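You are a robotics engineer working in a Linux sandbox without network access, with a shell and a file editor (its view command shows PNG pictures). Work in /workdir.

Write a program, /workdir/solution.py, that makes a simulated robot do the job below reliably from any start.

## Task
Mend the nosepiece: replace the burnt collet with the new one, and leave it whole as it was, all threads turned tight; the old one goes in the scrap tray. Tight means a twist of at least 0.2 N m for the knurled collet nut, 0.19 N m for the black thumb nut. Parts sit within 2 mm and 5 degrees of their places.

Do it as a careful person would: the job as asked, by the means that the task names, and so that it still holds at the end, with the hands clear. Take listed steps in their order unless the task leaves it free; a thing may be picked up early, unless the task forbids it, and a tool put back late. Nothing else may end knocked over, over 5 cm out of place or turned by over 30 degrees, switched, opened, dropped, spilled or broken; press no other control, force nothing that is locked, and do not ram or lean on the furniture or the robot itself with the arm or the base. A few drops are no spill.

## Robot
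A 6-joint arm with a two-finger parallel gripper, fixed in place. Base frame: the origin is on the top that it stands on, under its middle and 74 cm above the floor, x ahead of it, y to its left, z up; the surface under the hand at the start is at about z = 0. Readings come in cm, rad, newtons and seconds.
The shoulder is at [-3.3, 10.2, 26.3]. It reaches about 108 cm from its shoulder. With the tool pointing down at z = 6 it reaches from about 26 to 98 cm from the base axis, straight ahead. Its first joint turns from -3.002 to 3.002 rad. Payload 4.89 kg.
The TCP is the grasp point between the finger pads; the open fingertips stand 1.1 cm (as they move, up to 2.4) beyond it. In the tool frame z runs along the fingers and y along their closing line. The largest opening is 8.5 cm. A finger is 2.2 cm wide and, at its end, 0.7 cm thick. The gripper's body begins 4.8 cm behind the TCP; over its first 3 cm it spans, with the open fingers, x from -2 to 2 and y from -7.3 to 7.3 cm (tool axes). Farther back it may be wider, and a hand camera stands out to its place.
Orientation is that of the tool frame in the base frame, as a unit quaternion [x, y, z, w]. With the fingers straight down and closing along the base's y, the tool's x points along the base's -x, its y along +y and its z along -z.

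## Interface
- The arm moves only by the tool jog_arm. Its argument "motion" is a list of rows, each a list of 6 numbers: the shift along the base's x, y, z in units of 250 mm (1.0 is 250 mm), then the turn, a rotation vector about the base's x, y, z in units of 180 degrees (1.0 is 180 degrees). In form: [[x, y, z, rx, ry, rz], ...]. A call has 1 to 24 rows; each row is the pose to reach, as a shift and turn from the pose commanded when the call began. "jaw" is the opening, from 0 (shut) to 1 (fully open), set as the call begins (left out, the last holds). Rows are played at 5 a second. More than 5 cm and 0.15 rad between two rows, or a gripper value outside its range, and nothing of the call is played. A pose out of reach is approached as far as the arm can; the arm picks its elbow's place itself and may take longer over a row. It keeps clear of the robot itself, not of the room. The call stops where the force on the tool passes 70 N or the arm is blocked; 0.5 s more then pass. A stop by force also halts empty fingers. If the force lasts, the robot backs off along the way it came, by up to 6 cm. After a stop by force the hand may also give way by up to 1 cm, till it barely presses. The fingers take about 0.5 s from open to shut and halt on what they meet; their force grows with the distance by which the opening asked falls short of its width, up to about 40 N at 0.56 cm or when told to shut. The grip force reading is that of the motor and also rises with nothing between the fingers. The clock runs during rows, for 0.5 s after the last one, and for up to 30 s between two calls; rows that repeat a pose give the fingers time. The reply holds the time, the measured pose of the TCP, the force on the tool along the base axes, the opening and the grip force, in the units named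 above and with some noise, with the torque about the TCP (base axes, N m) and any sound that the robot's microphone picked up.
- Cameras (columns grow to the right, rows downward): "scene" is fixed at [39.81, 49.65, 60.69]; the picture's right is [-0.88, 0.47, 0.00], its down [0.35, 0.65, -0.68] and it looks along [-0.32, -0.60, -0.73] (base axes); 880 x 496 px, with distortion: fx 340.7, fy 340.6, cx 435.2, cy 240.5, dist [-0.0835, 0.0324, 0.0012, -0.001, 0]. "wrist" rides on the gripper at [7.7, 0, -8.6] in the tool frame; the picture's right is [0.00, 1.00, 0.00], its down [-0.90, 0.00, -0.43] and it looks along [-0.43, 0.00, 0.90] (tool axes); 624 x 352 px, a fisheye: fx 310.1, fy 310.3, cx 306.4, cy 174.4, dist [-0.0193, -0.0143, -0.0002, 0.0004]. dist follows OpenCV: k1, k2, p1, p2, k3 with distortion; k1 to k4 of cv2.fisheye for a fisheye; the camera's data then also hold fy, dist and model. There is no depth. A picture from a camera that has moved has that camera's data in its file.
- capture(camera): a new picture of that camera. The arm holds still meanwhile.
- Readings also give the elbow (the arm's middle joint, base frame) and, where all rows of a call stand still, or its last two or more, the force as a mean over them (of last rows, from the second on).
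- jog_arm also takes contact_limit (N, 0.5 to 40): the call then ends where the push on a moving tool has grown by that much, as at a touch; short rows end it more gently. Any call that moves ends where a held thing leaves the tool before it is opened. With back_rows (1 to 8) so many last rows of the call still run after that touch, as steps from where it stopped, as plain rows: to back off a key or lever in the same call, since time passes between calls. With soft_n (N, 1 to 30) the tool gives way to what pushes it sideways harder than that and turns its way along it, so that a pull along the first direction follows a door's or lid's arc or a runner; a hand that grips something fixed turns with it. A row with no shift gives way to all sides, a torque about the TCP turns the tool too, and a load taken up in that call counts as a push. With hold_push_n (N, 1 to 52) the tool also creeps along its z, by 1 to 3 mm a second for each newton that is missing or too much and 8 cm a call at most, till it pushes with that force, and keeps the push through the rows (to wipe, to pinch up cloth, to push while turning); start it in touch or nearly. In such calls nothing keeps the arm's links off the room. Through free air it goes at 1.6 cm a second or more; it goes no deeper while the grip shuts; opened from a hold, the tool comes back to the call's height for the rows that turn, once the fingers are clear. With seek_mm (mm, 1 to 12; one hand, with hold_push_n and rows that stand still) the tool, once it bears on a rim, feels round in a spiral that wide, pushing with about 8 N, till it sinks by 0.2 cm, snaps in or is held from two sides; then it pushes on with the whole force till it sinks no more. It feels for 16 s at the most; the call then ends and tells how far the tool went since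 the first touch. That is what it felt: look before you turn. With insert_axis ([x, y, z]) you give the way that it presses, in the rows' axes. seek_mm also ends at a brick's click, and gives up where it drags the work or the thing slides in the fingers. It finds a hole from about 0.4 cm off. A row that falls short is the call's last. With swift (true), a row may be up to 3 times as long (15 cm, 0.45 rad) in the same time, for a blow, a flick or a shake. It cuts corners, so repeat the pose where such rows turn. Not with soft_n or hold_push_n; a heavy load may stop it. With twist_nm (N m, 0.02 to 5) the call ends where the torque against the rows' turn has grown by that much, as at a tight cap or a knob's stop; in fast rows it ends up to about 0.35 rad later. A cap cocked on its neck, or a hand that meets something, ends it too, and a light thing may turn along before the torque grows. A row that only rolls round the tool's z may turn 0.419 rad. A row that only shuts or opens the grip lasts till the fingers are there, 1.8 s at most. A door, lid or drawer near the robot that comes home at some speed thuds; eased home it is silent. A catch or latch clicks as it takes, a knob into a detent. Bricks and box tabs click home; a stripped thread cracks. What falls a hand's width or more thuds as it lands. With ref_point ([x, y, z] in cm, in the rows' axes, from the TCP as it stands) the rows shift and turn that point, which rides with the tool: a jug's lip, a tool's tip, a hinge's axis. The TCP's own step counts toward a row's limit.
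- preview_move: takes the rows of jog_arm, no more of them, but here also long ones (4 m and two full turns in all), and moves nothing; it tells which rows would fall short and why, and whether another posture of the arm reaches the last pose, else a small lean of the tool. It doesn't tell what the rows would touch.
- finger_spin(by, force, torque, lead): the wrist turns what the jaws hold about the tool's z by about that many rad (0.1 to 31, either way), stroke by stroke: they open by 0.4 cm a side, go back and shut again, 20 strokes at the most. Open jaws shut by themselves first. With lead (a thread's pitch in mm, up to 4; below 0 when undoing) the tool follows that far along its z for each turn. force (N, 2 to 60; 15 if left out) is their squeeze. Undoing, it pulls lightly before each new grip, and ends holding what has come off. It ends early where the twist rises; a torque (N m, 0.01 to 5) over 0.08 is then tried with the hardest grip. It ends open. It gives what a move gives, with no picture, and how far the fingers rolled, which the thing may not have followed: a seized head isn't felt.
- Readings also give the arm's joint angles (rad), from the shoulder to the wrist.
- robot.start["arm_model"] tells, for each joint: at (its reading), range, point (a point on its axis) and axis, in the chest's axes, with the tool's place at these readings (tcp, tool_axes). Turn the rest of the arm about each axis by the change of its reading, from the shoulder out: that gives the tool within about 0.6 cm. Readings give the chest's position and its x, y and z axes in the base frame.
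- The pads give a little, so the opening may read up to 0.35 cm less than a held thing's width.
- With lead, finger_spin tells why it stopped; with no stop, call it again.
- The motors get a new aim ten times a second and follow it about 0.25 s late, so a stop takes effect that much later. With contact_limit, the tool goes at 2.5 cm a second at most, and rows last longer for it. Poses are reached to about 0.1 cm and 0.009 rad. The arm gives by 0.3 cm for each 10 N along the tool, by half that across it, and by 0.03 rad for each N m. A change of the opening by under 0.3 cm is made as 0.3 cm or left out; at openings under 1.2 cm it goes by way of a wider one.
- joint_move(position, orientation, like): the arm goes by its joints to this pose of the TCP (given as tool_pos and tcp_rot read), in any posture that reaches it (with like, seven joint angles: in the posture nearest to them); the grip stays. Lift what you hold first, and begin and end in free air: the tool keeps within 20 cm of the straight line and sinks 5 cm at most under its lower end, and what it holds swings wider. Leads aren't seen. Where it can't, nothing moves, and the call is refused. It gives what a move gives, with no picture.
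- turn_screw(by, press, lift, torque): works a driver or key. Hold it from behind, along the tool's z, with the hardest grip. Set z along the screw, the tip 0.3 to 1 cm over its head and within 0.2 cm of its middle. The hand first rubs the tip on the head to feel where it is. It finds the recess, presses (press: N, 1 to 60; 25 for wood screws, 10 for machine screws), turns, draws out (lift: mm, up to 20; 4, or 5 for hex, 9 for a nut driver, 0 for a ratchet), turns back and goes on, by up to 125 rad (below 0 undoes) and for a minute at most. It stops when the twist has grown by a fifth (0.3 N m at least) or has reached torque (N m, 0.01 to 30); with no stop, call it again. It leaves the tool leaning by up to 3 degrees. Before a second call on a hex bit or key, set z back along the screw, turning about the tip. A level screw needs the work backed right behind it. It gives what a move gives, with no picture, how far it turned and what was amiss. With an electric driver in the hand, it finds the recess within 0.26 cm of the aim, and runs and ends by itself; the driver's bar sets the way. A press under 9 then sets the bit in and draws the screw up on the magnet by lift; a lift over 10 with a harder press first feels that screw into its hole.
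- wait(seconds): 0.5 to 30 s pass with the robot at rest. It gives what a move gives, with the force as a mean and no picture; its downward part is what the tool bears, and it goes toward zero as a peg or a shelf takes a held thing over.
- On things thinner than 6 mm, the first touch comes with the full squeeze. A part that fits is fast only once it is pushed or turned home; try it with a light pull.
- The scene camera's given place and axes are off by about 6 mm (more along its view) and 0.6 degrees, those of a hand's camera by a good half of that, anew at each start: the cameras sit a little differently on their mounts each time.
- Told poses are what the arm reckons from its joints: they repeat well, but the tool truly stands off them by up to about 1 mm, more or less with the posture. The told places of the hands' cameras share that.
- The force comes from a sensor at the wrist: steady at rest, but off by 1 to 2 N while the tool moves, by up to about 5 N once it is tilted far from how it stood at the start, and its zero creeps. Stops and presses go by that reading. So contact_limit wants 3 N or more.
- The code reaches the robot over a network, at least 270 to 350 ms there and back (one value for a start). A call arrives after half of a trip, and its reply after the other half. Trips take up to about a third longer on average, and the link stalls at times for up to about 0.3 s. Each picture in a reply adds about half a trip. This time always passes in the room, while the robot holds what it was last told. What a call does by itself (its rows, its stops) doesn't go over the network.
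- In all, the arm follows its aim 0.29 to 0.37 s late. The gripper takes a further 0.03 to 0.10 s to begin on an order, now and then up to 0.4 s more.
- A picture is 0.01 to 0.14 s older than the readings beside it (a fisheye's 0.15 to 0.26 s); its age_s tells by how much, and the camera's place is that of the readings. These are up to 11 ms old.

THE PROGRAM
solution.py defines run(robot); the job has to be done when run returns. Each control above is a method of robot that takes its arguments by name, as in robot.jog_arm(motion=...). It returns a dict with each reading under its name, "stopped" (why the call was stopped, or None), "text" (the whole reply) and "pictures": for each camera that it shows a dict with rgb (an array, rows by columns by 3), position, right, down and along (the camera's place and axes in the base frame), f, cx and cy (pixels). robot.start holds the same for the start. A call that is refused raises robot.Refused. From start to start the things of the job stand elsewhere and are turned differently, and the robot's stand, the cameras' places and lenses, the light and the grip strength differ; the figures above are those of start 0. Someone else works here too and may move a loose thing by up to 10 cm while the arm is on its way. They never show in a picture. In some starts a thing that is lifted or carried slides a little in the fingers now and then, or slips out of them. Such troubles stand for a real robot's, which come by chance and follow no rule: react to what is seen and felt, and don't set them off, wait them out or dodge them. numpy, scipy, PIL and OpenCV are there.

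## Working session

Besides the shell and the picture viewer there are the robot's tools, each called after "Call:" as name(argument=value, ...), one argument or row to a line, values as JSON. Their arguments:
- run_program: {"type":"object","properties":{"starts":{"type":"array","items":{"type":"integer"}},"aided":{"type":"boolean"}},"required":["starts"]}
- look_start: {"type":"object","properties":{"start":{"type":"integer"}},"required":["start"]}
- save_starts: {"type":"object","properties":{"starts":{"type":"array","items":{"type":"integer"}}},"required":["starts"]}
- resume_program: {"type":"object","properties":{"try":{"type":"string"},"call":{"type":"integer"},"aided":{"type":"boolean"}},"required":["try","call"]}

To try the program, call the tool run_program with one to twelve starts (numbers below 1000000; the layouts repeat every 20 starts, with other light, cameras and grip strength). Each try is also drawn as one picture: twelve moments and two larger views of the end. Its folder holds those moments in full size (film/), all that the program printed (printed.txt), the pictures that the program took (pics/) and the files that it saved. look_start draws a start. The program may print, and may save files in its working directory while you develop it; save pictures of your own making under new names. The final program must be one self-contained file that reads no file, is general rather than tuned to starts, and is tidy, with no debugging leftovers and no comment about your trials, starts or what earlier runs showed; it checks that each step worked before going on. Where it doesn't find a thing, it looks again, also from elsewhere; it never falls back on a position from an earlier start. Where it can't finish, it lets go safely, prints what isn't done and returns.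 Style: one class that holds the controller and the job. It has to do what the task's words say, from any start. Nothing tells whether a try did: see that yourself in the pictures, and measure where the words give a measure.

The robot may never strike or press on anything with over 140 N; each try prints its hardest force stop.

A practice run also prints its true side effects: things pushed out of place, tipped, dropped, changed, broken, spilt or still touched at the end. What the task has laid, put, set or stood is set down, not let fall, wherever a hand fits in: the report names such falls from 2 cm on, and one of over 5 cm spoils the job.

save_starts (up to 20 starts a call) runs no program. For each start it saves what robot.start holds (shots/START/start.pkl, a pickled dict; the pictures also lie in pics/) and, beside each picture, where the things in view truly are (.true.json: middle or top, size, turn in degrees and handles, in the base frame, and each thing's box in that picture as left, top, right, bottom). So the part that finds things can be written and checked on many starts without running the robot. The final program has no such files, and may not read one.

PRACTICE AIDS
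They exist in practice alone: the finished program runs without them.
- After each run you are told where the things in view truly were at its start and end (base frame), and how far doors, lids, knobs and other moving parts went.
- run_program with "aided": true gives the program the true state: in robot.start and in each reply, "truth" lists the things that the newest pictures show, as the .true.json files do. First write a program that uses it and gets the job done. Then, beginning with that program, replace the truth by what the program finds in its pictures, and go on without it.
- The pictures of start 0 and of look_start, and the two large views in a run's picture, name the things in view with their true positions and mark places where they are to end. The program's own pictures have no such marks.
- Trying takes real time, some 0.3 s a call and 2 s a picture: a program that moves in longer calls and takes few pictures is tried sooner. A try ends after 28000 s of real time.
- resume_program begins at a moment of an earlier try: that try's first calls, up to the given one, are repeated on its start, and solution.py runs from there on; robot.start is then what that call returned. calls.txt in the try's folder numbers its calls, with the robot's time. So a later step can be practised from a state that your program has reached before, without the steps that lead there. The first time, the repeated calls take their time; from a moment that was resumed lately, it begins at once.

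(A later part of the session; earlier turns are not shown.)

```bash
cd /workdir; cat src/c_job.py
```

```text
# ---------------------------------------------------------------- the things of the job

FLAT = [rotation(UP * yaw) for yaw in all_round(24)[:12]]
LYING = [rotation(UP * yaw) @ rotation([0, np.pi / 2, 0]) for yaw in all_round(10)]
ROUND_TURNS = [np.eye(3), rotation([np.pi, 0, 0]), *LYING]
FOOT_TURNS = [flat @ rotation([roll, 0, 0]) for flat in FLAT for roll in np.radians([0, 100, 180, 260])]
NUDGES = [np.zeros(3)] + [heading(angle + 9 * radius) * radius for radius, count in ((0.07, 6), (0.15, 9))
                          for angle in all_round(count)]


def make_thing(name, shape, paint, turns=FLAT, **more):
    """A thing to look for. pose is None while it is lost, and last is the place to search from.

    least is the score that a fit needs; round things show few of their edges.
    """
    return SimpleNamespace(name=name, shape=shape, paint=paint, turns=turns, pose=None, last=None,
                           least=0.75 * GOOD_FIT if turns is ROUND_TURNS else GOOD_FIT, **more)


def make_part(name, shape, paint, **measures):
    """A part of the nosepiece, its own z upwards from its underside.

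    seat is its place on the stand and berth its place on the bench, both in the stand's frame.
    It is gripped width wide on a band of heights, with the fingertips at pinch. Its waist is a width
    and a band where it is round, and there the fingers stay above its shoulder.
    Lowered onto the stand off its axis, it meets a rim at that height; it is in once it is lower
    than caught. lead is the pitch of its thread.
    """
    usual = {"lead": 0.0, "shoulder": -np.inf, "waist": (measures["width"], measures["band"])}
    return make_thing(name, shape, paint, FOOT_TURNS if shape is FOOT else ROUND_TURNS,
                      mounted=False, misses=[], **{**usual, **measures})


def tilt_of(pose):
    return angle_between(pose[:3, 2], UP)


def pitch_of(grip):
    """How far a part's axis is off pointing back along the tool; grip is its pose in the tool frame."""
    return angle_between(grip[:3, 2], -UP)


def upward_of(grip):
    """The direction in the tool frame to turn upwards when the part is set down, as near upright as can be."""
    pitch = pitch_of(grip)
    lean = next(pitch - tilt for tilt in (0, np.pi / 2, np.pi) if pitch - tilt < LEAN_LIMIT)
    return rotation(unit(swing(-UP, grip[:3, 2])) * lean) @ -UP


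class Mender:
    """The controller and the job.

    A step that goes wrong and can be taken again raises InterruptedError; one that can't, RuntimeError.
    """

    def __init__(self, robot):
        self.robot, self.state = robot, robot.start
        self.troubles = (InterruptedError, RuntimeError, robot.Refused)
        self.mount, self.bench = np.eye(4), None
        self.stand = self.map_centre = self.ground = self.inland = None
        self.held = self.grip = self.held_width = None
        self.rest_force = 0.0
        self.thumb_nuts = [
            make_part(f"{name} thumb nut", THUMB_NUT, "black", seat=(4.8 * side, 0, 7.5), berth=(11 * side, 0, 0),
                      width=2.6, band=(1.1, 2.2), pinch=0.75, rim=8.23, caught=8.6, lead=0.125)
            for name, side in (("left", -1), ("right", 1))]
        self.foot = make_part("foot", FOOT, "metal", seat=(0, 0, 6.6), berth=(0, -17, 0), width=3.4, band=(0.05, 0.85),
                              pinch=0.15, waist=(2.6, (1.0, 1.85)), shoulder=1.0, rim=8.23, caught=7.0)
        self.collet_nut = make_part("collet nut", COLLET_NUT, "brass", seat=(0, 0, 4.2), berth=(0, -10, 0),
                                    width=3.0, band=(0.1, 1.65), pinch=0.45, rim=7.6, caught=4.9, lead=0.15)
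        self.burnt, self.new = (
            make_part(f"{name} collet", COLLET, paint, seat=(0, 0, 3.6), berth=(8, -12, 0),
                      width=1.2, band=(1.9, 3.95), pinch=2.2, shoulder=1.85, rim=5.03, caught=4.0)
            for name, paint in (("burnt", "burnt"), ("new", "copper")))
        self.tray, self.holder = make_thing("scrap tray", TRAY, "red"), make_thing("collet holder", HOLDER, "white")
        self.assembly = [*self.thumb_nuts, self.foot, self.collet_nut, self.burnt]

    # ------------------------------------------------------------ moving

    @property
    def tool(self):
        return frame(self.state["tool_pos"], Rotation.from_quat(self.state["tcp_rot"]).as_matrix())

    @property
    def wrist(self):
        return self.state["joint angles"][-1]

    @property
    def force(self):
        return self.state.get("mean force", self.state["contact_force"])[2]

    def wrist_at(self, pose):
        """The last joint's angle with the tool at a pose."""
        def roll(tool):
            outward = np.subtract(*arm_joints(tool)[:2])
            return np.arctan2(outward @ tool[:3, 1], -outward @ tool[:3, 0])
        return wrapped(self.wrist + roll(pose) - roll(self.tool))

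    def can_take(self, pose):
        return abs(self.wrist_at(pose)) < WRIST_LIMIT and within_reach(pose)

    def upright_tool(self, position, wrist):
        """The pose that points straight down at a position, with the last joint at an angle."""
        return frame(position, attitude(self.wrist_at(frame(position, POINTING_DOWN)) - wrist))

    def jog(self, rows, **options):
        """Play rows (cm and rad); tells whether they ran to their end."""
        motion = (np.array(rows, float) / [25, 25, 25, np.pi, np.pi, np.pi]).tolist()
        self.state = self.robot.jog_arm(motion=motion, **options)
        if self.held and self.state["gripper_width"] < 0.5 * self.held_width:
            part, self.held = self.held, None
            part.pose, part.last, part.mounted = None, self.tool[:3, 3], False
            raise InterruptedError(f"the {part.name} slipped out of the fingers")
        return not self.state["stopped"]

    def follow(self, poses, **options):
        origin = self.tool
        for first in range(0, len(poses), 20):
            chunk = poses[first:first + 20]
            turns = Rotation.from_matrix([pose[:3, :3] @ origin[:3, :3].T for pose in chunk]).as_rotvec()
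            if not self.jog(np.c_[[pose[:3, 3] - origin[:3, 3] for pose in chunk], turns], **options):
                return False
            origin = chunk[-1]
        return True

    def path(self, start, goal, step=3.5):
        """Poses from start to goal, turning the way round that the last joint allows."""
        (yaw, lean), (end_yaw, end_lean) = yaw_and_lean(start), yaw_and_lean(goal)
        unwound = self.wrist_at(start) - self.wrist_at(goal)
        turn, shift = unwound + wrapped(end_yaw - yaw - unwound), goal[:3, 3] - start[:3, 3]
        count = int(max(norm(shift) / step, (abs(turn) + norm(end_lean - lean)) / 0.14)) + 1
        return [frame(start[:3, 3] + share * shift, attitude(yaw + share * turn, lean + share * (end_lean - lean)))
                for share in np.arange(1, count + 1) / count]

    def move(self, goal):
        if not self.follow(self.path(self.tool, goal) + [goal]):
            raise InterruptedError(f"the arm was stopped: {self.state['stopped']}")

    def settle(self, goal):
        """Move to a pose and correct what is left over."""
        for _ in range(4):
            self.move(goal)
            error = inv(goal) @ self.tool
            if norm(error[:2, 3]) < 0.025 and Rotation.from_matrix(error[:3, :3]).magnitude() < 0.005:
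                return
        if norm(error[:3, 3]) > 0.5:
            raise InterruptedError("the arm fell short of its aim")

    def feel(self, rise, limit, step=0.2):
        """Move straight up or down till the force grows by limit; tells whether it did."""
        return not self.follow(self.path(self.tool, raised(self.tool, rise), step), contact_limit=limit)

    def shift(self, rise):
        """Raise the commanded pose and hold it long enough to read the force."""
        self.jog([[0, 0, rise, 0, 0, 0]] * 3)

    def roll(self, angle, lead=0.0, step=0.41, **options):
        """Turn the upright tool about its axis, anticlockwise from above, rising by lead for each turn."""
        count = int(abs(angle) / step) + 1
        shares = [*np.arange(1, count + 1) / count, 1, 1]
        return self.jog([[0, 0, share * angle * lead / (2 * np.pi), 0, 0, share * angle] for share in shares],
                        **options)

    def set_opening(self, width):
        self.jog([np.zeros(6)], jaw=min(1.0, width / FULL_OPENING))

    def close_on(self, part, width):
        self.set_opening(0.0)
        if not -0.4 < self.state["gripper_width"] - width < 0.16:
            self.set_opening(width + 1.2)
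            part.mounted = False
            raise InterruptedError(f"the fingers did not close on the {part.name}")

    def hold(self, part, grip):
        self.held, self.grip, self.held_width = part, grip, self.state["gripper_width"]

    def release(self):
        part, self.held = self.held, None
        part.pose = self.tool @ self.grip
        self.set_opening(self.held_width + 1.1)

    # ------------------------------------------------------------ keeping clear

    def things(self, without=None):
        """Shapes and poses of all known things that aren't in the hand."""
        return [(STAND, self.stand)] + [
            (thing.shape, thing.pose) for thing in (*self.assembly, self.new, self.tray, self.holder)
            if thing.pose is not None and thing is not without and thing is not self.held]

    def is_near(self, part, shape, pose, gap):
        """Whether a part reaches to within a gap of a shape's footprint."""
        points = moved(inv(pose) @ part.pose, part.shape.corners)[:, :2]
        return (abs(points) < abs(shape.corners[:, :2]).max(0) + gap).all(1).any()

    def cells(self, points):
        """Columns and rows of points in the maps."""
        index = (points[..., :2] - self.map_centre[:2] + MAP_SPAN) / MAP_CELL
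        return index.round().clip(0, 2 * MAP_SPAN / MAP_CELL).astype(np.int32)

    def at(self, chart, points):
        cells = self.cells(points)
        return chart[cells[..., 1], cells[..., 0]]

    def shun(self, spot, height):
        """Note in the map that something stands round a spot."""
        patch = cv2.circle(np.zeros_like(self.ground), self.cells(spot).tolist(), round(2 / MAP_CELL), height, -1)
        self.ground = np.maximum(self.ground, patch)

    def terrain(self, margin, without=None):
        """A map of the height of everything on the bench, widened by a margin."""
        heights = np.zeros_like(self.ground)
        solids = [moved(pose, corners) for shape, pose in self.things(without) for _, corners in shape.solids]
        for corners in sorted(solids, key=lambda points: points[:, 2].max()):
            cv2.fillConvexPoly(heights, cv2.convexHull(self.cells(corners)), float(corners[:, 2].max()))
        size = 2 * round(margin / MAP_CELL) + 1
        return cv2.dilate(np.maximum(heights, self.ground), cv2.getStructuringElement(cv2.MORPH_ELLIPSE, (size, size)))

    def intrusion(self, terrain, tool, points, gap):
        """How much points that ride with the tool, and the arm if it leans, come closer to the terrain than a gap."""
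        points = moved(tool, points)
        hand = (self.at(terrain, points) + gap - points[:, 2]).clip(0, 1).sum()
        if tool[2, 2] < -0.95:
            return hand
        points = arm_points(tool)
        return np.inf if (self.at(terrain, points) + gap > points[:, 2]).any() else hand

    def outline(self):
        """The hand and what it holds, with room for that to slide, as points in the tool frame."""
        points = [hand_points(self.state["gripper_width"])]
        if self.held:
            points += [moved(raised(self.grip, slide), self.held.shape.edges[::3, :3]) for slide in (0.0, 1.2)]
        return np.vstack(points)

    def travel(self, goal):
        """Go up, across and down to a pose, high enough to pass over everything."""
        start, terrain, points = self.tool, self.terrain(1.2).clip(3.8), self.outline()
        height = min(start[2, 3], goal[2, 3])
        while True:
            ends = [raised(pose, max(0.0, height - pose[2, 3])) for pose in (start, goal)]
            across = [ends[0], *self.path(*ends)]
            if height > SURVEY_HEIGHT or not any(self.intrusion(terrain, pose, points, 0.8) for pose in across):
                break
            height += 1.0
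        if not self.follow(self.path(start, ends[0]) + across[1:] + self.path(ends[1], goal) + [goal]):
            raise InterruptedError(f"the arm was stopped: {self.state['stopped']}")

    def clear_above(self, pose):
        """The pose, raised as far as it takes to clear everything."""
        terrain, points = self.terrain(1.2).clip(3.8), self.outline()
        while pose[2, 3] < SURVEY_HEIGHT and self.intrusion(terrain, pose, points, 0.8):
            pose = raised(pose, 0.5)
        return pose

    # ------------------------------------------------------------ looking

    def shoot(self):
        """A picture from the hand, and what stands in its way."""
        picture = self.robot.capture(camera="wrist")["pictures"]["wrist"]
        return picture, [moved(self.tool, points) for points in finger_blocks(self.state["gripper_width"])]

    def view(self, shot):
        return make_view(shot[0], self.mount, self.bench, shot[1])

    def look(self):
        return self.view(self.shoot())

    def viewpoint(self, spot, height, wrist, offset):
        """A tool pose over a spot, moved by an offset towards the camera's side and then into reach."""
        pose = self.upright_tool([spot[0], spot[1], height], wrist)
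        position = pose[:3, 3] + offset * pose[:3, 0]
        while not within_reach(frame(position, POINTING_DOWN)):
            position += heading(bearing(position)) * np.sign(60 - norm(position[:2]))
        return self.upright_tool(position, wrist)

    def circle_round(self, spot, height, offset, count=3):
        """Pictures of a spot from all round."""
        if not self.held:
            self.move(self.clear_above(self.tool))
            self.set_opening(6.0)
        wrists, shots = all_round(count) - np.pi * (1 - 1 / count), []
        for wrist in wrists[::-1] if self.wrist > 0 else wrists:
            self.travel(self.clear_above(self.viewpoint(spot, height, wrist, offset)))
            shots.append(self.shoot())
        return shots

    def find_stand(self):
        """Go over the likeliest places in turn till the hand camera makes out the stand."""
        grid = ground_grid(np.zeros(3), 100, 1.0, 0.8)
        untried = abs(norm(grid[..., :2], axis=2) - 65) < 33
        evidence, picture = np.zeros(untried.shape), self.robot.start["pictures"]["scene"]
        whole = joined([(STAND, np.eye(4))] + [(part.shape, frame(part.seat)) for part in self.assembly])
        self.move(raised(self.tool, max(0.0, SURVEY_HEIGHT + 2 - self.tool[2, 3])))
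        for _ in range(8):
            view = make_view(picture, np.eye(4), bench_colour(picture, np.eye(4), np.zeros(3), 100, 0.2))
            evidence = np.maximum(evidence, stand_evidence(view, grid))
< truncated lines 296-568 >
...   self.hold(part, grip)
        part.misses.clear()
        self.feel(1.5, 20, step=0.5)

    def resting_tool(self, spot, terrain):
        """A tool pose that rests the held part on a spot and keeps clear of the terrain, or None.

        A part that is laid on its side gets room at its top end for the grasp that will stand it up.
        """
        part, points, tools = self.held, hand_points(self.held_width + 1.1), []
        level = rotation(swing(upward_of(self.grip), -UP))
        for yaw in all_round(24) + bearing(self.stand[:3, 0]):
            pose = resting(part.shape, attitude(yaw) @ level @ self.grip[:3, :3], spot)
            tool = pose @ inv(self.grip)
            tool = raised(tool, max(0.0, spot[2] - moved(tool, finger_blocks(self.held_width)[0])[:, 2].min()))
            needed, top = [tool], pose[:3, 2]
            if abs(top[2]) < 0.5 and part is not self.burnt:
                turn = attitude(bearing(top) + np.pi, np.cross(UP, top) * np.pi / 4)
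                needed.append(frame(spot + 3 * UP + 2 * top, turn))
            if self.can_take(tool) and all(within_reach(need) and not self.intrusion(terrain, need, points, -0.3)
                                           for need in needed):
                tools.append(tool)
        return min(tools, key=lambda tool: abs(self.wrist_at(tool)), default=None)

    def free_spots(self):
        """Spots beside and before the stand with room for the held part.

        First come those nearest to the hand or, if that is over the stand, to the part's berth.
        """
        terrain, here = self.terrain(1.0), (self.tool @ self.grip)[:3, 3] * [1, 1, 0]
        aim = moved(self.stand, self.held.berth) if norm(here - self.stand[:3, 3]) < 7 else here
        room = cv2.distanceTransform((terrain == 0).astype(np.uint8), cv2.DIST_L2, 3) * MAP_CELL
        spots = moved(self.stand, block((-22, -28, 0), (22, 0, 0), 1.001)[::2]) * [1, 1, 0]
        spots = spots[(self.at(self.inland, spots) > 8) & (norm(spots, axis=1) < EASY_REACH)]
        for gap in (0.9,) if pitch_of(self.grip) < 0.12 else (4.0, 2.5, 0.9):
            for spot in spots[np.argsort(norm(spots - aim, axis=1))]:
                tool = self.resting_tool(spot, terrain) if self.at(room, spot) > gap else None
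                if tool is not None and self.at(room, moved(tool @ self.grip, self.held.shape.corners)).min() > gap:
                    yield spot, tool

    def looks_bare(self, spot):
        """Whether a picture shows none of the loose things' colours round a spot under the held part."""
        view, held = self.look(), (self.held.shape, self.tool @ self.grip)
        patch = ground_grid(spot, 8, 0.4).reshape(-1, 3)
        near = norm(patch[:, None, :2] - moved(held[1], held[0].edges[:, :3])[:, :2], axis=2).min(1) < 1.8
        patch = patch[near & (self.at(self.terrain(1.0), patch) == 0)]
        pixels = project(view, patch[~hidden(joined([held, *self.things()]), patch, view.pose[:3, 3])])
        return sum(sample(paint_map(view, paint), pixels).sum() for paint in ("black", "copper", "brass", "red")) < 12

    def set_down(self, tool, allowance=0.7):
        """Lower the held part till it stands; let go if that is near enough to a tool pose, and tell whether it is."""
        tool = raised(tool, self.measure_slide())
        if not self.feel(tool[2, 3] + 1.0 - self.tool[2, 3], 5, step=0.5):
            self.feel(-1.8, 4, step=0.3)
        arrived = self.tool[2, 3] < tool[2, 3] + allowance
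        if arrived:
            self.release()
        self.move(self.clear_above(raised(tool, 3.0)))
        return arrived

    def park(self, part):
        """Set the held part down on a bare piece of the bench."""
        for attempt in range(7):
            spot, tool = next(self.free_spots(), (None, None))
            if spot is None:
                break
            self.travel(self.clear_above(tool))
            if (attempt > 2 or self.looks_bare(spot)) and self.set_down(tool, 0.7 * (attempt + 1)):
                return
            self.shun(spot, 0.05)
        raise RuntimeError(f"there is no room to set the {part.name} down")

    # ------------------------------------------------------------ work at the stand

    def axial_grip(self, part):
        """The part's pose in the tool frame when it is gripped upright on its axis."""
        return frame(UP * (tip_length(part.width) + part.pinch), POINTING_DOWN)

    def regrip(self, nut, wrist):
        """Open, wind the wrist to an angle over the nut's axis, and close again."""
        self.set_opening(nut.width + 1.0)
        self.roll(self.wrist - wrist)
        seated = (self.seat(nut) @ inv(self.axial_grip(nut)))[:3, 3]
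        self.move(frame([*seated[:2], max(self.tool[2, 3], seated[2] - 0.2)], attitude(yaw_and_lean(self.tool)[0])))
        self.rest_force, rest_torque = self.force, self.state["wrist_torque"][2]
        self.close_on(nut, nut.width)
        return rest_torque

    def comes_free(self):
        """Try the gripped nut with a light pull; the hand stays up if it follows."""
        pull = 0.3 + 0.03 * np.clip(self.force - self.rest_force, -5, 10)
        self.shift(pull)
        if self.force - self.rest_force > -2.5:
            return True
        self.shift(-0.3)
        return False

    def take_off(self, part):
        """Grip a part on the stand, undo its thread if it has one, and lift it clear."""
        tool = frame([*self.seat(part)[:2, 3], part.pose[2, 3]], self.stand[:3, :3]) @ inv(self.axial_grip(part))
        if abs(self.wrist_at(tool)) > np.pi / 2:
            tool = tool @ frame(turn=UP * np.pi)
        self.move(self.clear_above(self.tool))
        self.set_opening(part.width + 1.1)
        self.travel(self.clear_above(tool))
        self.settle(self.clear_above(tool))
        if self.feel(tool[2, 3] - self.tool[2, 3], 6, step=0.5):
            part.mounted = False
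            raise InterruptedError(f"the hand met something on its way to the {part.name}")
        self.settle(tool)
        if part.lead:
            for _ in range(10):
                self.regrip(part, WRIST_LIMIT)
                self.roll(self.wrist + WRIST_LIMIT, part.lead)
                if self.comes_free():
                    break
            self.hold(part, self.axial_grip(part))
        else:
            grip = inv(self.tool) @ part.pose
            self.close_on(part, part.width)
            self.hold(part, grip)
        part.mounted = False
        if self.feel(part.rim + 0.6 - (self.tool @ self.grip)[2, 3], 20, step=0.4):
            self.release()
            raise InterruptedError(f"the {part.name} did not come off")

    def take(self, part):
        if not self.held:
            (self.take_off if part.mounted else self.pick)(part)

    def take_upright(self, part):
        """Get a part into the fingers, upright; one that lies or stands on its head is turned first."""
        for _ in range(7):
            self.take(part)
            if pitch_of(self.grip) < 0.12 and self.held_width > part.width - 0.5:
                return
            self.park(part)
            self.locate(part)
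        raise RuntimeError(f"the {part.name} could not be set upright")

    def over_seat(self, part, nudge, height):
        """The tool pose that holds the part upright over its seat, its underside at a height."""
        level, seat = rotation(swing(self.grip[:3, 2], -UP)), self.seat(part)
        spot = np.r_[seat[:2, 3], height] + nudge
        if part.lead:
            turns = [self.upright_tool(spot, -WRIST_LIMIT)[:3, :3] @ level]
        else:
            yaw = bearing(seat[:3, 0]) - bearing(POINTING_DOWN @ level @ self.grip[:3, 0]) * (part is self.foot)
            turns = [attitude(yaw + half) @ level for half in (0, np.pi)]
        tools = [frame(spot, turn @ self.grip[:3, :3]) @ inv(self.grip) for turn in turns]
        return min(tools, key=lambda tool: abs(self.wrist_at(tool)))

    def gauge_grip(self, part):
        """Touch the held part on the stand's rim to tell how far it stands out of the fingers."""
        tool = self.over_seat(part, NUDGES[0], part.rim + 0.8)
        self.move(frame(0.75 * tool[:3, 1]) @ tool)
        if self.feel(-1.5, 4):
            self.grip = raised(self.grip, (self.tool @ self.grip)[2, 3] - part.rim)
        self.move(raised(self.tool, 0.8))

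    def lower_onto_seat(self, part):
        """Lower the held part onto the stand, trying spots round its seat; yields each time that it goes in."""
        self.travel(self.clear_above(self.over_seat(part, NUDGES[0], part.rim + 1.5)))
        for attempt, nudge in enumerate(NUDGES):
            if attempt % 4 == 0 and self.measure_slide():
                self.gauge_grip(part)
            self.settle(self.over_seat(part, nudge, part.rim + 0.45))
            self.rest_force = self.force
            for limit in (5, 8):
                self.feel(part.seat[2] - 0.5 - (self.tool @ self.grip)[2, 3], limit)
                height = (self.tool @ self.grip)[2, 3]
                if height < part.caught or height > part.rim - 0.4:
                    break
            if height < part.caught:
                yield
            self.feel(part.rim + 0.45 - (self.tool @ self.grip)[2, 3], 25, step=0.4)
        self.park(part)
        raise InterruptedError(f"the {part.name} would not go on")

    def is_seated(self, part):
        return not self.held and norm(part.pose[:3, 3] - self.seat(part)[:3, 3]) < 0.2 and tilt_of(part.pose) < 0.05

    def check_seated(self, part):
        self.move(self.clear_above(self.tool))
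        part.pose = self.seat(part)
        self.locate(part)
        if not self.is_seated(part):
            raise InterruptedError(f"the {part.name} does not sit in its place")

    def start_thread(self, nut):
        """Press the held nut on lightly and give it a first turn about the thread; tells whether it caught."""
        self.shift(-0.15)
        axis, start = frame(self.seat(nut)[:3, 3]), self.tool
        angles = -np.arange(0.13, WRIST_LIMIT - self.wrist, 0.13)
        poses = [axis @ frame(UP * angle * nut.lead / (2 * np.pi), UP * angle) @ inv(axis) @ start for angle in angles]
        if self.follow(poses + poses[-1:] * 2, twist_nm=0.15):
            return not self.comes_free()
        self.move(start)
        return False

    def tighten(self, nut):
        """Turn a snug nut on in small steps; gives the greatest twist that it took over three of them."""
        rest_torque, twists = self.regrip(nut, 0.0), [0.0, 0.0]
        while len(twists) < 30 and np.mean(twists[-2:]) < TORQUE_AIM:
            self.roll(-0.04)
            twists.append(self.state["wrist_torque"][2] - rest_torque)
        return np.convolve(twists, np.ones(3) / 3).max()

    # ------------------------------------------------------------ the job

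    def set_aside(self, part):
        """Get a part off the stand and onto the bench."""
        if self.held or self.is_near(part, STAND, self.stand, 0.8):
            self.take(part)
            self.park(part)

    def in_tray(self, part):
        return (abs(moved(inv(self.tray.pose), middle_of(part.shape, part.pose))) < [6.0, 4.5, 2.8]).all()

    def scrap(self, part):
        """Set a part down in the scrap tray, unless it is there."""
        self.locate(self.tray)
        if not self.held and self.in_tray(part):
            return
        self.take(part)
        tool = self.resting_tool(moved(self.tray.pose, 0.4 * UP), self.terrain(0.3))
        if tool is None:
            self.park(part)
            raise InterruptedError(f"the {part.name} has to be gripped anew")
        self.travel(self.clear_above(raised(tool, 8.0)))
        if not (self.still_there(self.tray) and self.set_down(tool)):
            raise InterruptedError("the scrap tray has moved")
        self.locate(part)
        if not self.in_tray(part):
            raise InterruptedError(f"the {part.name} is not in the tray")

    def put_on(self, part):
        """Put the collet or the foot in its place, unless it is there."""
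        if not self.is_seated(part):
            self.take_upright(part)
            next(self.lower_onto_seat(part))
            self.shift(-0.2)
            self.shift(0.2)
            self.release()
            self.check_seated(part)

    def screw_on(self, nut):
        """Start a nut on its thread, run it down and turn it tight."""
        self.take_upright(nut)
        next(True for _ in self.lower_onto_seat(nut) if self.start_thread(nut))
        self.release()
        self.shift((nut.pose @ inv(self.axial_grip(nut)))[2, 3] - self.tool[2, 3])
        torque = 0.0
        for _ in range(12):
            self.regrip(nut, -WRIST_LIMIT)
            if not self.roll(self.wrist - WRIST_LIMIT, nut.lead, twist_nm=0.12):
                torque = max(torque, self.tighten(nut))
                if torque > TORQUE_SURE:
                    break
        self.set_opening(nut.width + 1.1)
        self.check_seated(nut)
        if torque < TORQUE_LEAST:
            raise RuntimeError(f"the {nut.name} could not be turned tight")

    def handle(self, part, step):
        """Do a step with a part, looking for it and beginning again where something goes wrong."""
        for _ in range(12):
            try:
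                if not (self.held or part.mounted):
                    self.locate(part)
                return step(part)
            except InterruptedError as trouble:
                print(f"Trying again: {trouble}.")
        raise RuntimeError(f"the {part.name} could not be handled")

    def let_go(self):
        """Set down what is held, on a bare spot or else right below, and take the hand clear."""
        with suppress(*self.troubles):
            if self.held:
                self.park(self.held)
        with suppress(*self.troubles):
            if self.held:
                self.feel(-self.tool[2, 3], 4, step=0.5)
                self.release()
        with suppress(*self.troubles):
            self.feel(max(0.1, 25 - self.tool[2, 3]), 20, step=2.0)

    def run(self):
        steps = [(f"take the {part.name} off", part, self.set_aside) for part in self.assembly[:-1]]
        steps += [("put the burnt collet in the scrap tray", self.burnt, self.scrap),
                  ("put the new collet in", self.new, self.put_on),
                  ("screw the collet nut on", self.collet_nut, self.screw_on),
                  ("put the foot on", self.foot, self.put_on)]
        steps += [(f"screw the {nut.name} on", nut, self.screw_on) for nut in self.thumb_nuts]
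        steps += [("see that the burnt collet is still in the tray", self.burnt, self.scrap)]
        try:
            self.survey()
            while steps:
                self.handle(*steps[0][1:])
                print(f"Done: {steps.pop(0)[0]}.")
        except self.troubles as trouble:
            print(f"Stopped: {trouble}. Not done: {'; '.join(step[0] for step in steps)}.")
        self.let_go()


def run(robot):
    Mender(robot).run()
```

```bash
cd /workdir; sed -n 282,572p src/c_job.py
```

```text
            self.travel(self.clear_above(self.viewpoint(spot, height, wrist, offset)))
            shots.append(self.shoot())
        return shots

    def find_stand(self):
        """Go over the likeliest places in turn till the hand camera makes out the stand."""
        grid = ground_grid(np.zeros(3), 100, 1.0, 0.8)
        untried = abs(norm(grid[..., :2], axis=2) - 65) < 33
        evidence, picture = np.zeros(untried.shape), self.robot.start["pictures"]["scene"]
        whole = joined([(STAND, np.eye(4))] + [(part.shape, frame(part.seat)) for part in self.assembly])
        self.move(raised(self.tool, max(0.0, SURVEY_HEIGHT + 2 - self.tool[2, 3])))
        for _ in range(8):
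            view = make_view(picture, np.eye(4), bench_colour(picture, np.eye(4), np.zeros(3), 100, 0.2))
            evidence = np.maximum(evidence, stand_evidence(view, grid))
            place = grid[untried][evidence[untried].argmax()]
            untried &= norm(grid - place, axis=2) > 12
            self.move(self.viewpoint(place, SURVEY_HEIGHT + 2, 0.0, 4.0))
            shot = self.shoot()
            self.bench = bench_colour(shot[0], self.mount, place, 30, 0.7)
            view = self.view(shot)
            rough = [pose for _, pose in guesses([view], STAND, "teal", FLAT, ground_grid(place, 25, 0.5))[:6]]
            poses = [pose @ frame([0, -0.3, 0], UP * yaw) @ frame([0, 0.3, 0]) for pose in rough for yaw in (0, np.pi)]
            score, self.stand = best_fit([view], whole, None, poses, (1, 1, 0.6, 0, 0, 0.15))
            if score > GOOD_FIT:
                self.stand[2, 3] = 0.0
                return whole, shot
            evidence = np.maximum(evidence, stand_evidence(view, grid))
            picture = self.robot.capture(camera="scene")["pictures"]["scene"]
        raise RuntimeError("the nosepiece is nowhere to be seen")

    def calibrate(self, whole, shots, reaches):
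        """Fit the stand's pose and the camera's mount together."""
        self.stand, correction = adjust([self.view(shot) for shot in shots], whole, self.stand,
                                        (1, 1, 0.1, 0.001, 0.001, 0.1), reaches,
                                        mount_spread=(0.35, 0.35, 0.6, 0.007, 0.007, 0.007))
        self.mount = self.mount @ correction
        for part in self.assembly:
            part.pose, part.mounted = self.seat(part), True

    def map_ground(self, views):
        """Carve the space over the bench: wherever a view shows bench behind a point, nothing stands."""
        def bare(points):
            return np.max([sample(paint_map(view, "bench"), project(view, points)) for view in views], 0) > 0.5

        grid = ground_grid(self.map_centre, MAP_SPAN, 0.5)
        bench = cv2.morphologyEx(bare(grid).astype(np.uint8), cv2.MORPH_CLOSE, np.ones((2, 2)))
        _, labels, sizes, _ = cv2.connectedComponentsWithStats(bench)
        top = cv2.convexHull(cv2.findNonZero((labels == 1 + sizes[1:, cv2.CC_STAT_AREA].argmax()).astype(np.uint8)))
        top = cv2.fillConvexPoly(np.zeros_like(bench), top, 1)
        seen = np.max([sample(view.clear, project(view, grid)) for view in views], 0) > 0.9
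        behind = moved(inv(self.stand), grid)[..., 1] > 0
        self.ground = np.zeros((round(2 * MAP_SPAN / MAP_CELL) + 1,) * 2, np.float32)
        blocked = seen & (bench == 0) & ~bare(grid) & ((top > 0) | behind) & (self.at(self.terrain(0.9), grid) == 0)
        heights = np.zeros(blocked.shape, np.float32)
        for height in np.arange(1.0, SURVEY_HEIGHT - 3):
            heights[blocked] = height
            blocked[blocked] = ~bare(grid[blocked] + height * UP)
        self.ground, self.inland = (cv2.resize(chart, self.ground.shape, interpolation=cv2.INTER_NEAREST)
                                    for chart in (heights, 0.5 * cv2.distanceTransform(top, cv2.DIST_L2, 3)))

    def look_over_tall_things(self):
        """Pictures from above whatever stands tall close behind the stand, which show the room in front of it."""
        shots, facing = [], attitude(bearing(-self.stand[:3, 1]))
        for x in (-20, -6, 8):
            line = moved(self.stand, np.linspace([x, 0, 0], [x, 18, 0], 19))
            for spot in line[self.at(self.ground, line) >= TALL][:1] + 5 * self.stand[:3, 1]:
                wrist = np.clip(self.wrist_at(frame(spot, facing)), -WRIST_LIMIT, WRIST_LIMIT)
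                self.move(self.viewpoint(spot, SURVEY_HEIGHT, wrist, 0.0))
                shots.append(self.shoot())
        return shots

    def survey(self):
        """Find the stand, calibrate the hand camera on it, and map what stands round it."""
        whole, shot = self.find_stand()
        shots, self.map_centre = [shot], self.stand[:3, 3].copy()
        for wrist in all_round(4) - 0.75 * np.pi:
            self.move(self.viewpoint(self.map_centre, SURVEY_HEIGHT, wrist, 9.0))
            shots.append(self.shoot())
        self.calibrate(whole, shots, (10, 8, 6, 4, 3, 2))
        self.bench = np.median([bench_colour(picture, self.mount, self.map_centre, 25, 0.8) for picture, _ in shots], 0)
        views = [self.view(shot) for shot in shots]
        self.map_ground(views)
        for thing in (self.tray, self.holder, self.new):
            thing.pose = next(iter(self.sightings(thing, views, self.map_centre, 40)), None)
        self.map_ground(views)
        shots += self.look_over_tall_things() + self.circle_round(self.map_centre, 14.0, 0.0, count=4)
        self.calibrate(whole, shots, (5, 4, 3, 2, 2))
        views = [self.view(shot) for shot in shots]
        if agreement(views, whole, self.stand) < GOOD_FIT:
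            raise RuntimeError("the nosepiece could not be measured")
        self.map_ground(views)

    def seat(self, part):
        return self.stand @ frame(part.seat)

    def could_lie(self, points):
        """Which of the points are over the open bench; tall things such as the leaflet bear lookalikes."""
        low = self.at(cv2.dilate(self.ground, np.ones((41, 41))), points) < TALL
        return low & (self.at(self.inland, points) > 0) & (moved(inv(self.stand), points)[..., 1] < 33)

    def rough_poses(self, thing, views, centre, span):
        """Poses at which the thing's colour shows and no known thing accounts for it, best first."""
        grid = ground_grid(centre, span, 0.5 if thing.turns is FLAT else 0.3)
        weight = self.could_lie(grid)
        if thing.turns is FLAT:
            weight &= norm(grid - self.map_centre, axis=2) > 9
            return [pose for _, pose in guesses(views, thing.shape, thing.paint, FLAT, grid, weight)]
        if thing is self.foot:
            boss = np.max([ground_plan(views, "copper", grid + height * UP) for height in (1.5, 3.0)], 0)
            weight = weight * ramp(self.at(self.inland, grid), 1, 4) * (0.5 + cv2.dilate(boss, np.ones((7, 7))))
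        others = joined([other for other in self.things(thing) if other[0] is not TRAY and other[0] is not HOLDER])
        masked = [SimpleNamespace(**{**vars(view), "clear": view.clear.copy()}) for view in views]
        for view, whole in zip(masked, views):
            view.paints = {thing.paint: paint_map(whole, thing.paint)}
            for _, corners in others.solids[1:]:
                cv2.fillConvexPoly(view.clear, cv2.convexHull(project(view, corners).round().astype(np.int32)), 0)
        found = guesses(masked, thing.shape, thing.paint, thing.turns, grid, weight, levels=(0.0, 1.0, 2.5))
        return [pose for value, pose in found if value > 0.05]

    def identify(self, thing, views, poses):
        """The score and pose of the best fit that rests on something, starting from each of the poses."""
        screen, support = joined(self.things(thing)), self.terrain(0.8, thing)
        spread = (1, 1, 0, 0, 0, 0.2) if thing.turns is FLAT else (0.5, 0.5, 0.4, 0.3, 0.3, 0.3)

        def rests(pose):
            points = moved(pose, thing.shape.edges[:, :3])
            return (self.could_lie(points.mean(0)) and points[:, 2].min() > -0.5
                    and (points[:, 2] - self.at(support, points)).min() < 0.6
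                    and hidden(screen, points, points.mean(0) + 100 * UP).mean() < 0.5)

        score, pose = best_fit(views, thing.shape, thing.paint, poses, spread, screen, rests)
        if pose is not None and abs(pose[2, 2]) > 0.997 and thing.turns is not FLAT:
            basis = frame(middle_of(thing.shape, pose))
            pose = basis @ frame(turn=swing(pose[:3, 2], UP * pose[2, 2])) @ inv(basis) @ pose
            pose = adjust(views, thing.shape, pose, (0.3, 0.3, 0.2, 0, 0, 0.1), (3, 2, 2), screen=screen)[0]
        return score, pose

    def sightings(self, thing, views, centre, span):
        """Poses at which views from afar may show the thing, best first."""
        groups = {}
        for pose in self.rough_poses(thing, views, centre, span):
            spot = tuple(middle_of(thing.shape, pose)[:2])
            groups.setdefault(next((key for key in groups if norm(np.subtract(key, spot)) < 3), spot), []).append(pose)
        starts = [poses[:16] for poses in list(groups.values())[:5]] + [self.near_seat(thing, centre, span)]
        fits = [self.identify(thing, views, poses) for poses in starts]
        return [pose for score, pose in sorted(fits, key=lambda fit: -fit[0]) if score > 0.7 * thing.least]

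    def near_seat(self, thing, centre, span):
        """The poses of a part on its seat and just over it, if that is within a span of a centre."""
        if thing.turns is FLAT or norm(self.seat(thing)[:2, 3] - centre[:2]) > span:
            return []
        return [raised(self.seat(thing), height) for height in (0.0, 0.6)]

    def inspect(self, thing, pose):
        """Look closely round a pose; tells whether the thing is there, and notes its true pose."""
        spot = middle_of(thing.shape, pose)
        height, span = (9.0, 6.0) if thing.turns is ROUND_TURNS else (14.0, 12.0)
        views = [self.view(shot) for shot in self.circle_round(spot, height + pose[2, 3] * 0.7, 2.0)]
        poses = [pose] + self.near_seat(thing, spot, span) + self.rough_poses(thing, views, spot, span)[:36]
        score, found = self.identify(thing, views, poses)
        if score < thing.least:
            return False
        thing.pose = found
        if thing.turns is not FLAT:
            offset = found[:3, 3] - self.seat(thing)[:3, 3]
            thing.mounted = norm(offset[:2]) < 0.35 and -0.3 < offset[2] < 1.2 and tilt_of(found) < 0.1
        return True

    def locate(self, thing):
        """Find a thing: where it was last, else wherever wider views from several places suggest."""
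        if thing.pose is not None:
            pose, thing.last, thing.pose = thing.pose, thing.pose[:3, 3], None
            if self.inspect(thing, pose):
                return
        places = moved(self.stand, [[0, -3, 0], [0, -22, 0], [-22, -12, 0], [22, -12, 0], [-20, 10, 0], [20, 10, 0]])
        for place in places if thing.last is None else [thing.last, *places]:
            views = [self.view(shot) for shot in self.circle_round(place, 20.0, 2.0)]
            if any(self.inspect(thing, pose) for pose in self.sightings(thing, views, place, 32)[:3]):
                return
        raise RuntimeError(f"the {thing.name} is nowhere to be seen")

    def still_there(self, thing):
        """Whether the thing is at its noted pose, as far as a picture from where the hand is can tell."""
        view, screen = self.look(), joined(self.things(thing))
        if len(visible_edges(view, thing.shape, thing.pose, screen)[0]) < 25:
            return True
        pose = adjust([view], thing.shape, thing.pose, (0.3, 0.3, 0, 0, 0, 0.05), (7, 4, 2), screen=screen)[0]
        shift = norm(middle_of(thing.shape, pose) - middle_of(thing.shape, thing.pose))
        return shift < 0.3 and agreement([view], thing.shape, pose, thing.paint, screen) > 0.7 * thing.least

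    def measure_slide(self):
        """See how far the held part has slid down between the fingers, and note its new grip."""
        part, pose = self.held, self.tool @ self.grip
        starts = [raised(pose, -slide) for slide in np.arange(0, 2.0, 0.25)]
        score, seen = best_fit([self.look()], part.shape, part.paint, starts, (0.08, 0.08, 0.08, 0, 0, 0))
        slide = pose[2, 3] - seen[2, 3]
        if score < GOOD_FIT or slide < 0.25:
            return 0.0
        self.grip = inv(self.tool) @ raised(pose, -slide)
        return slide

    # ------------------------------------------------------------ picking up and setting down

    def ways_to_grip(self, part):
        """Tool orientations for a loose part, each with its width and a line that the pads should cover."""
        axis, middle = part.pose[:3, 2], middle_of(part.shape, part.pose)
        band, waist = (moved(part.pose, np.outer(np.linspace(*ends, 15), UP)) for ends in (part.band, part.waist[1]))
        if abs(axis[2]) > 0.95:
            grips = [(unit(np.cross(axis, heading(yaw))), part.waist[0], waist) for yaw in all_round(24)[:12]]
        else:
            across = unit(np.cross(UP, axis))
            grips = [(rotation(axis * roll) @ across, part.waist[0], waist) for roll in (0, -0.3, 0.3)]
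            grips.append((axis, part.shape.corners[:, 2].max(), middle + np.outer(np.linspace(-0.4, 0.4, 15), UP)))
        if part is self.foot:
            grips.append((part.pose[:3, 1], part.width, band))
        for closing, width, line in grips:
            plumb = unit(closing * closing[2] - UP)
            aligned = np.arctan2(np.cross(plumb, -axis) @ closing, plumb @ -axis)
            for lean in {aligned if abs(aligned) < np.pi / 4 else 0.0, *np.radians([-45, -15, 0, 15, 45])}:
                pointing = rotation(closing * lean) @ plumb
                if angle_between(pointing, -UP) < LEAN_LIMIT:
                    for side in (closing, -closing):
                        yield np.c_[np.cross(side, pointing), side, pointing], width, line

    def grasps(self, part):
        """Tool poses and widths that would hold a loose part, each with its merit; best is to get it upright."""
        deepest = np.mean(part.band) - part.pinch
        for turn, width, line in self.ways_to_grip(part):
            tip, pads = tip_length(width), np.vstack(finger_blocks(width)[::4])
            rough = frame(line.mean(0) - tip * turn[:, 2], turn)
            if not self.can_take(rough):
                continue
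            pitch, upward = pitch_of(inv(rough) @ part.pose), upward_of(inv(rough) @ part.pose)
            merit = 0.1 * turn[2, 0] - abs(turn[2, 1]) - 2 * pitch - (width != part.width)
            merit -= 0.03 * abs(self.wrist_at(rough))
            for short, aside in block((0, -0.9, 0), (1.35, 0.9, 0), 0.16)[::2, :2]:
                tool = rough @ frame([aside, 0, deepest - short])
                grip, under = inv(tool) @ part.pose, moved(inv(tool), line)
                cover = np.mean((abs(under[:, 0]) < 1.05) & (under[:, 2] < tip - 0.08)) * norm(line[-1] - line[0])
                drop = max(0.0, (moved(grip, part.shape.corners) @ upward).min() + 0.1 - (pads @ upward).min())
                on_shoulder = width == part.waist[0] and moved(inv(grip), pads)[:, 2].min() < part.shoulder
                if cover > 0.45 and drop < 0.5 and not on_shoulder:
                    yield merit + 0.8 * min(cover, 1.0) - 0.3 * (short + abs(aside) + drop), tool, width

    def plan_grasp(self, part):
        """The best grasp that touches nothing else and hasn't missed before."""
        tight, roomy = self.terrain(0.15, part), self.terrain(1.0, part)
        best = (-np.inf, None, None)
        for merit, tool, width in sorted(self.grasps(part), key=lambda grasp: -grasp[0]):
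            if merit < best[0]:
                break
            swept = block((-1.1, -width / 2, tip_length(width) - 0.8), (1.1, width / 2, tip_length(width)), 0.35)
            points = np.vstack([swept, hand_points(width + 1.1)])
            touching = self.intrusion(tight, tool, points, 0.1)
            merit -= 4 * np.log1p(10 * touching) + 0.1 * np.log1p(min(self.intrusion(roomy, tool, points, 0.1), 1e4))
            merit -= 2 * sum(norm(tool[:3, 3] - miss[:3, 3]) < 1.5 and abs(tool[:3, 1] @ miss[:3, 1]) > 0.9
                             and tool[:3, 2] @ miss[:3, 2] > 0.9 for miss in part.misses)
            if touching < 20 and merit > best[0]:
                best = merit, tool, width
        if best[1] is None:
            self.shun(middle_of(part.shape, part.pose), TALL)
            part.pose = None
            raise InterruptedError(f"what looks like the {part.name} lies where it can't be gripped")
        return best[1:]

    def pick(self, part):
        """Take up a loose part where it was just seen; what lies next to it may have been shoved aside."""
        for other in (self.tray, self.holder):
            if other.pose is not None and self.is_near(part, other.shape, other.pose, 1.5):
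                self.inspect(other, other.pose)
        tool, width = self.plan_grasp(part)
        part.misses.append(tool)
        self.set_opening(width + 1.1)
        above = self.clear_above(tool)
        self.travel(above)
        self.settle(above)
        if not self.still_there(part):
            raise InterruptedError(f"the {part.name} has moved")
        if self.feel(tool[2, 3] - self.tool[2, 3], 5, step=0.5):
            raise InterruptedError(f"the hand met something on its way to the {part.name}")
        self.settle(tool)
        if not self.still_there(part):
            raise InterruptedError(f"the {part.name} has moved")
        grip = inv(self.tool) @ part.pose
        grip[1, 3] = (inv(tool) @ part.pose)[1, 3]
        self.close_on(part, width)
        self.hold(part, grip)
        part.misses.clear()
        self.feel(1.5, 20, step=0.5)

    def resting_tool(self, spot, terrain):
```

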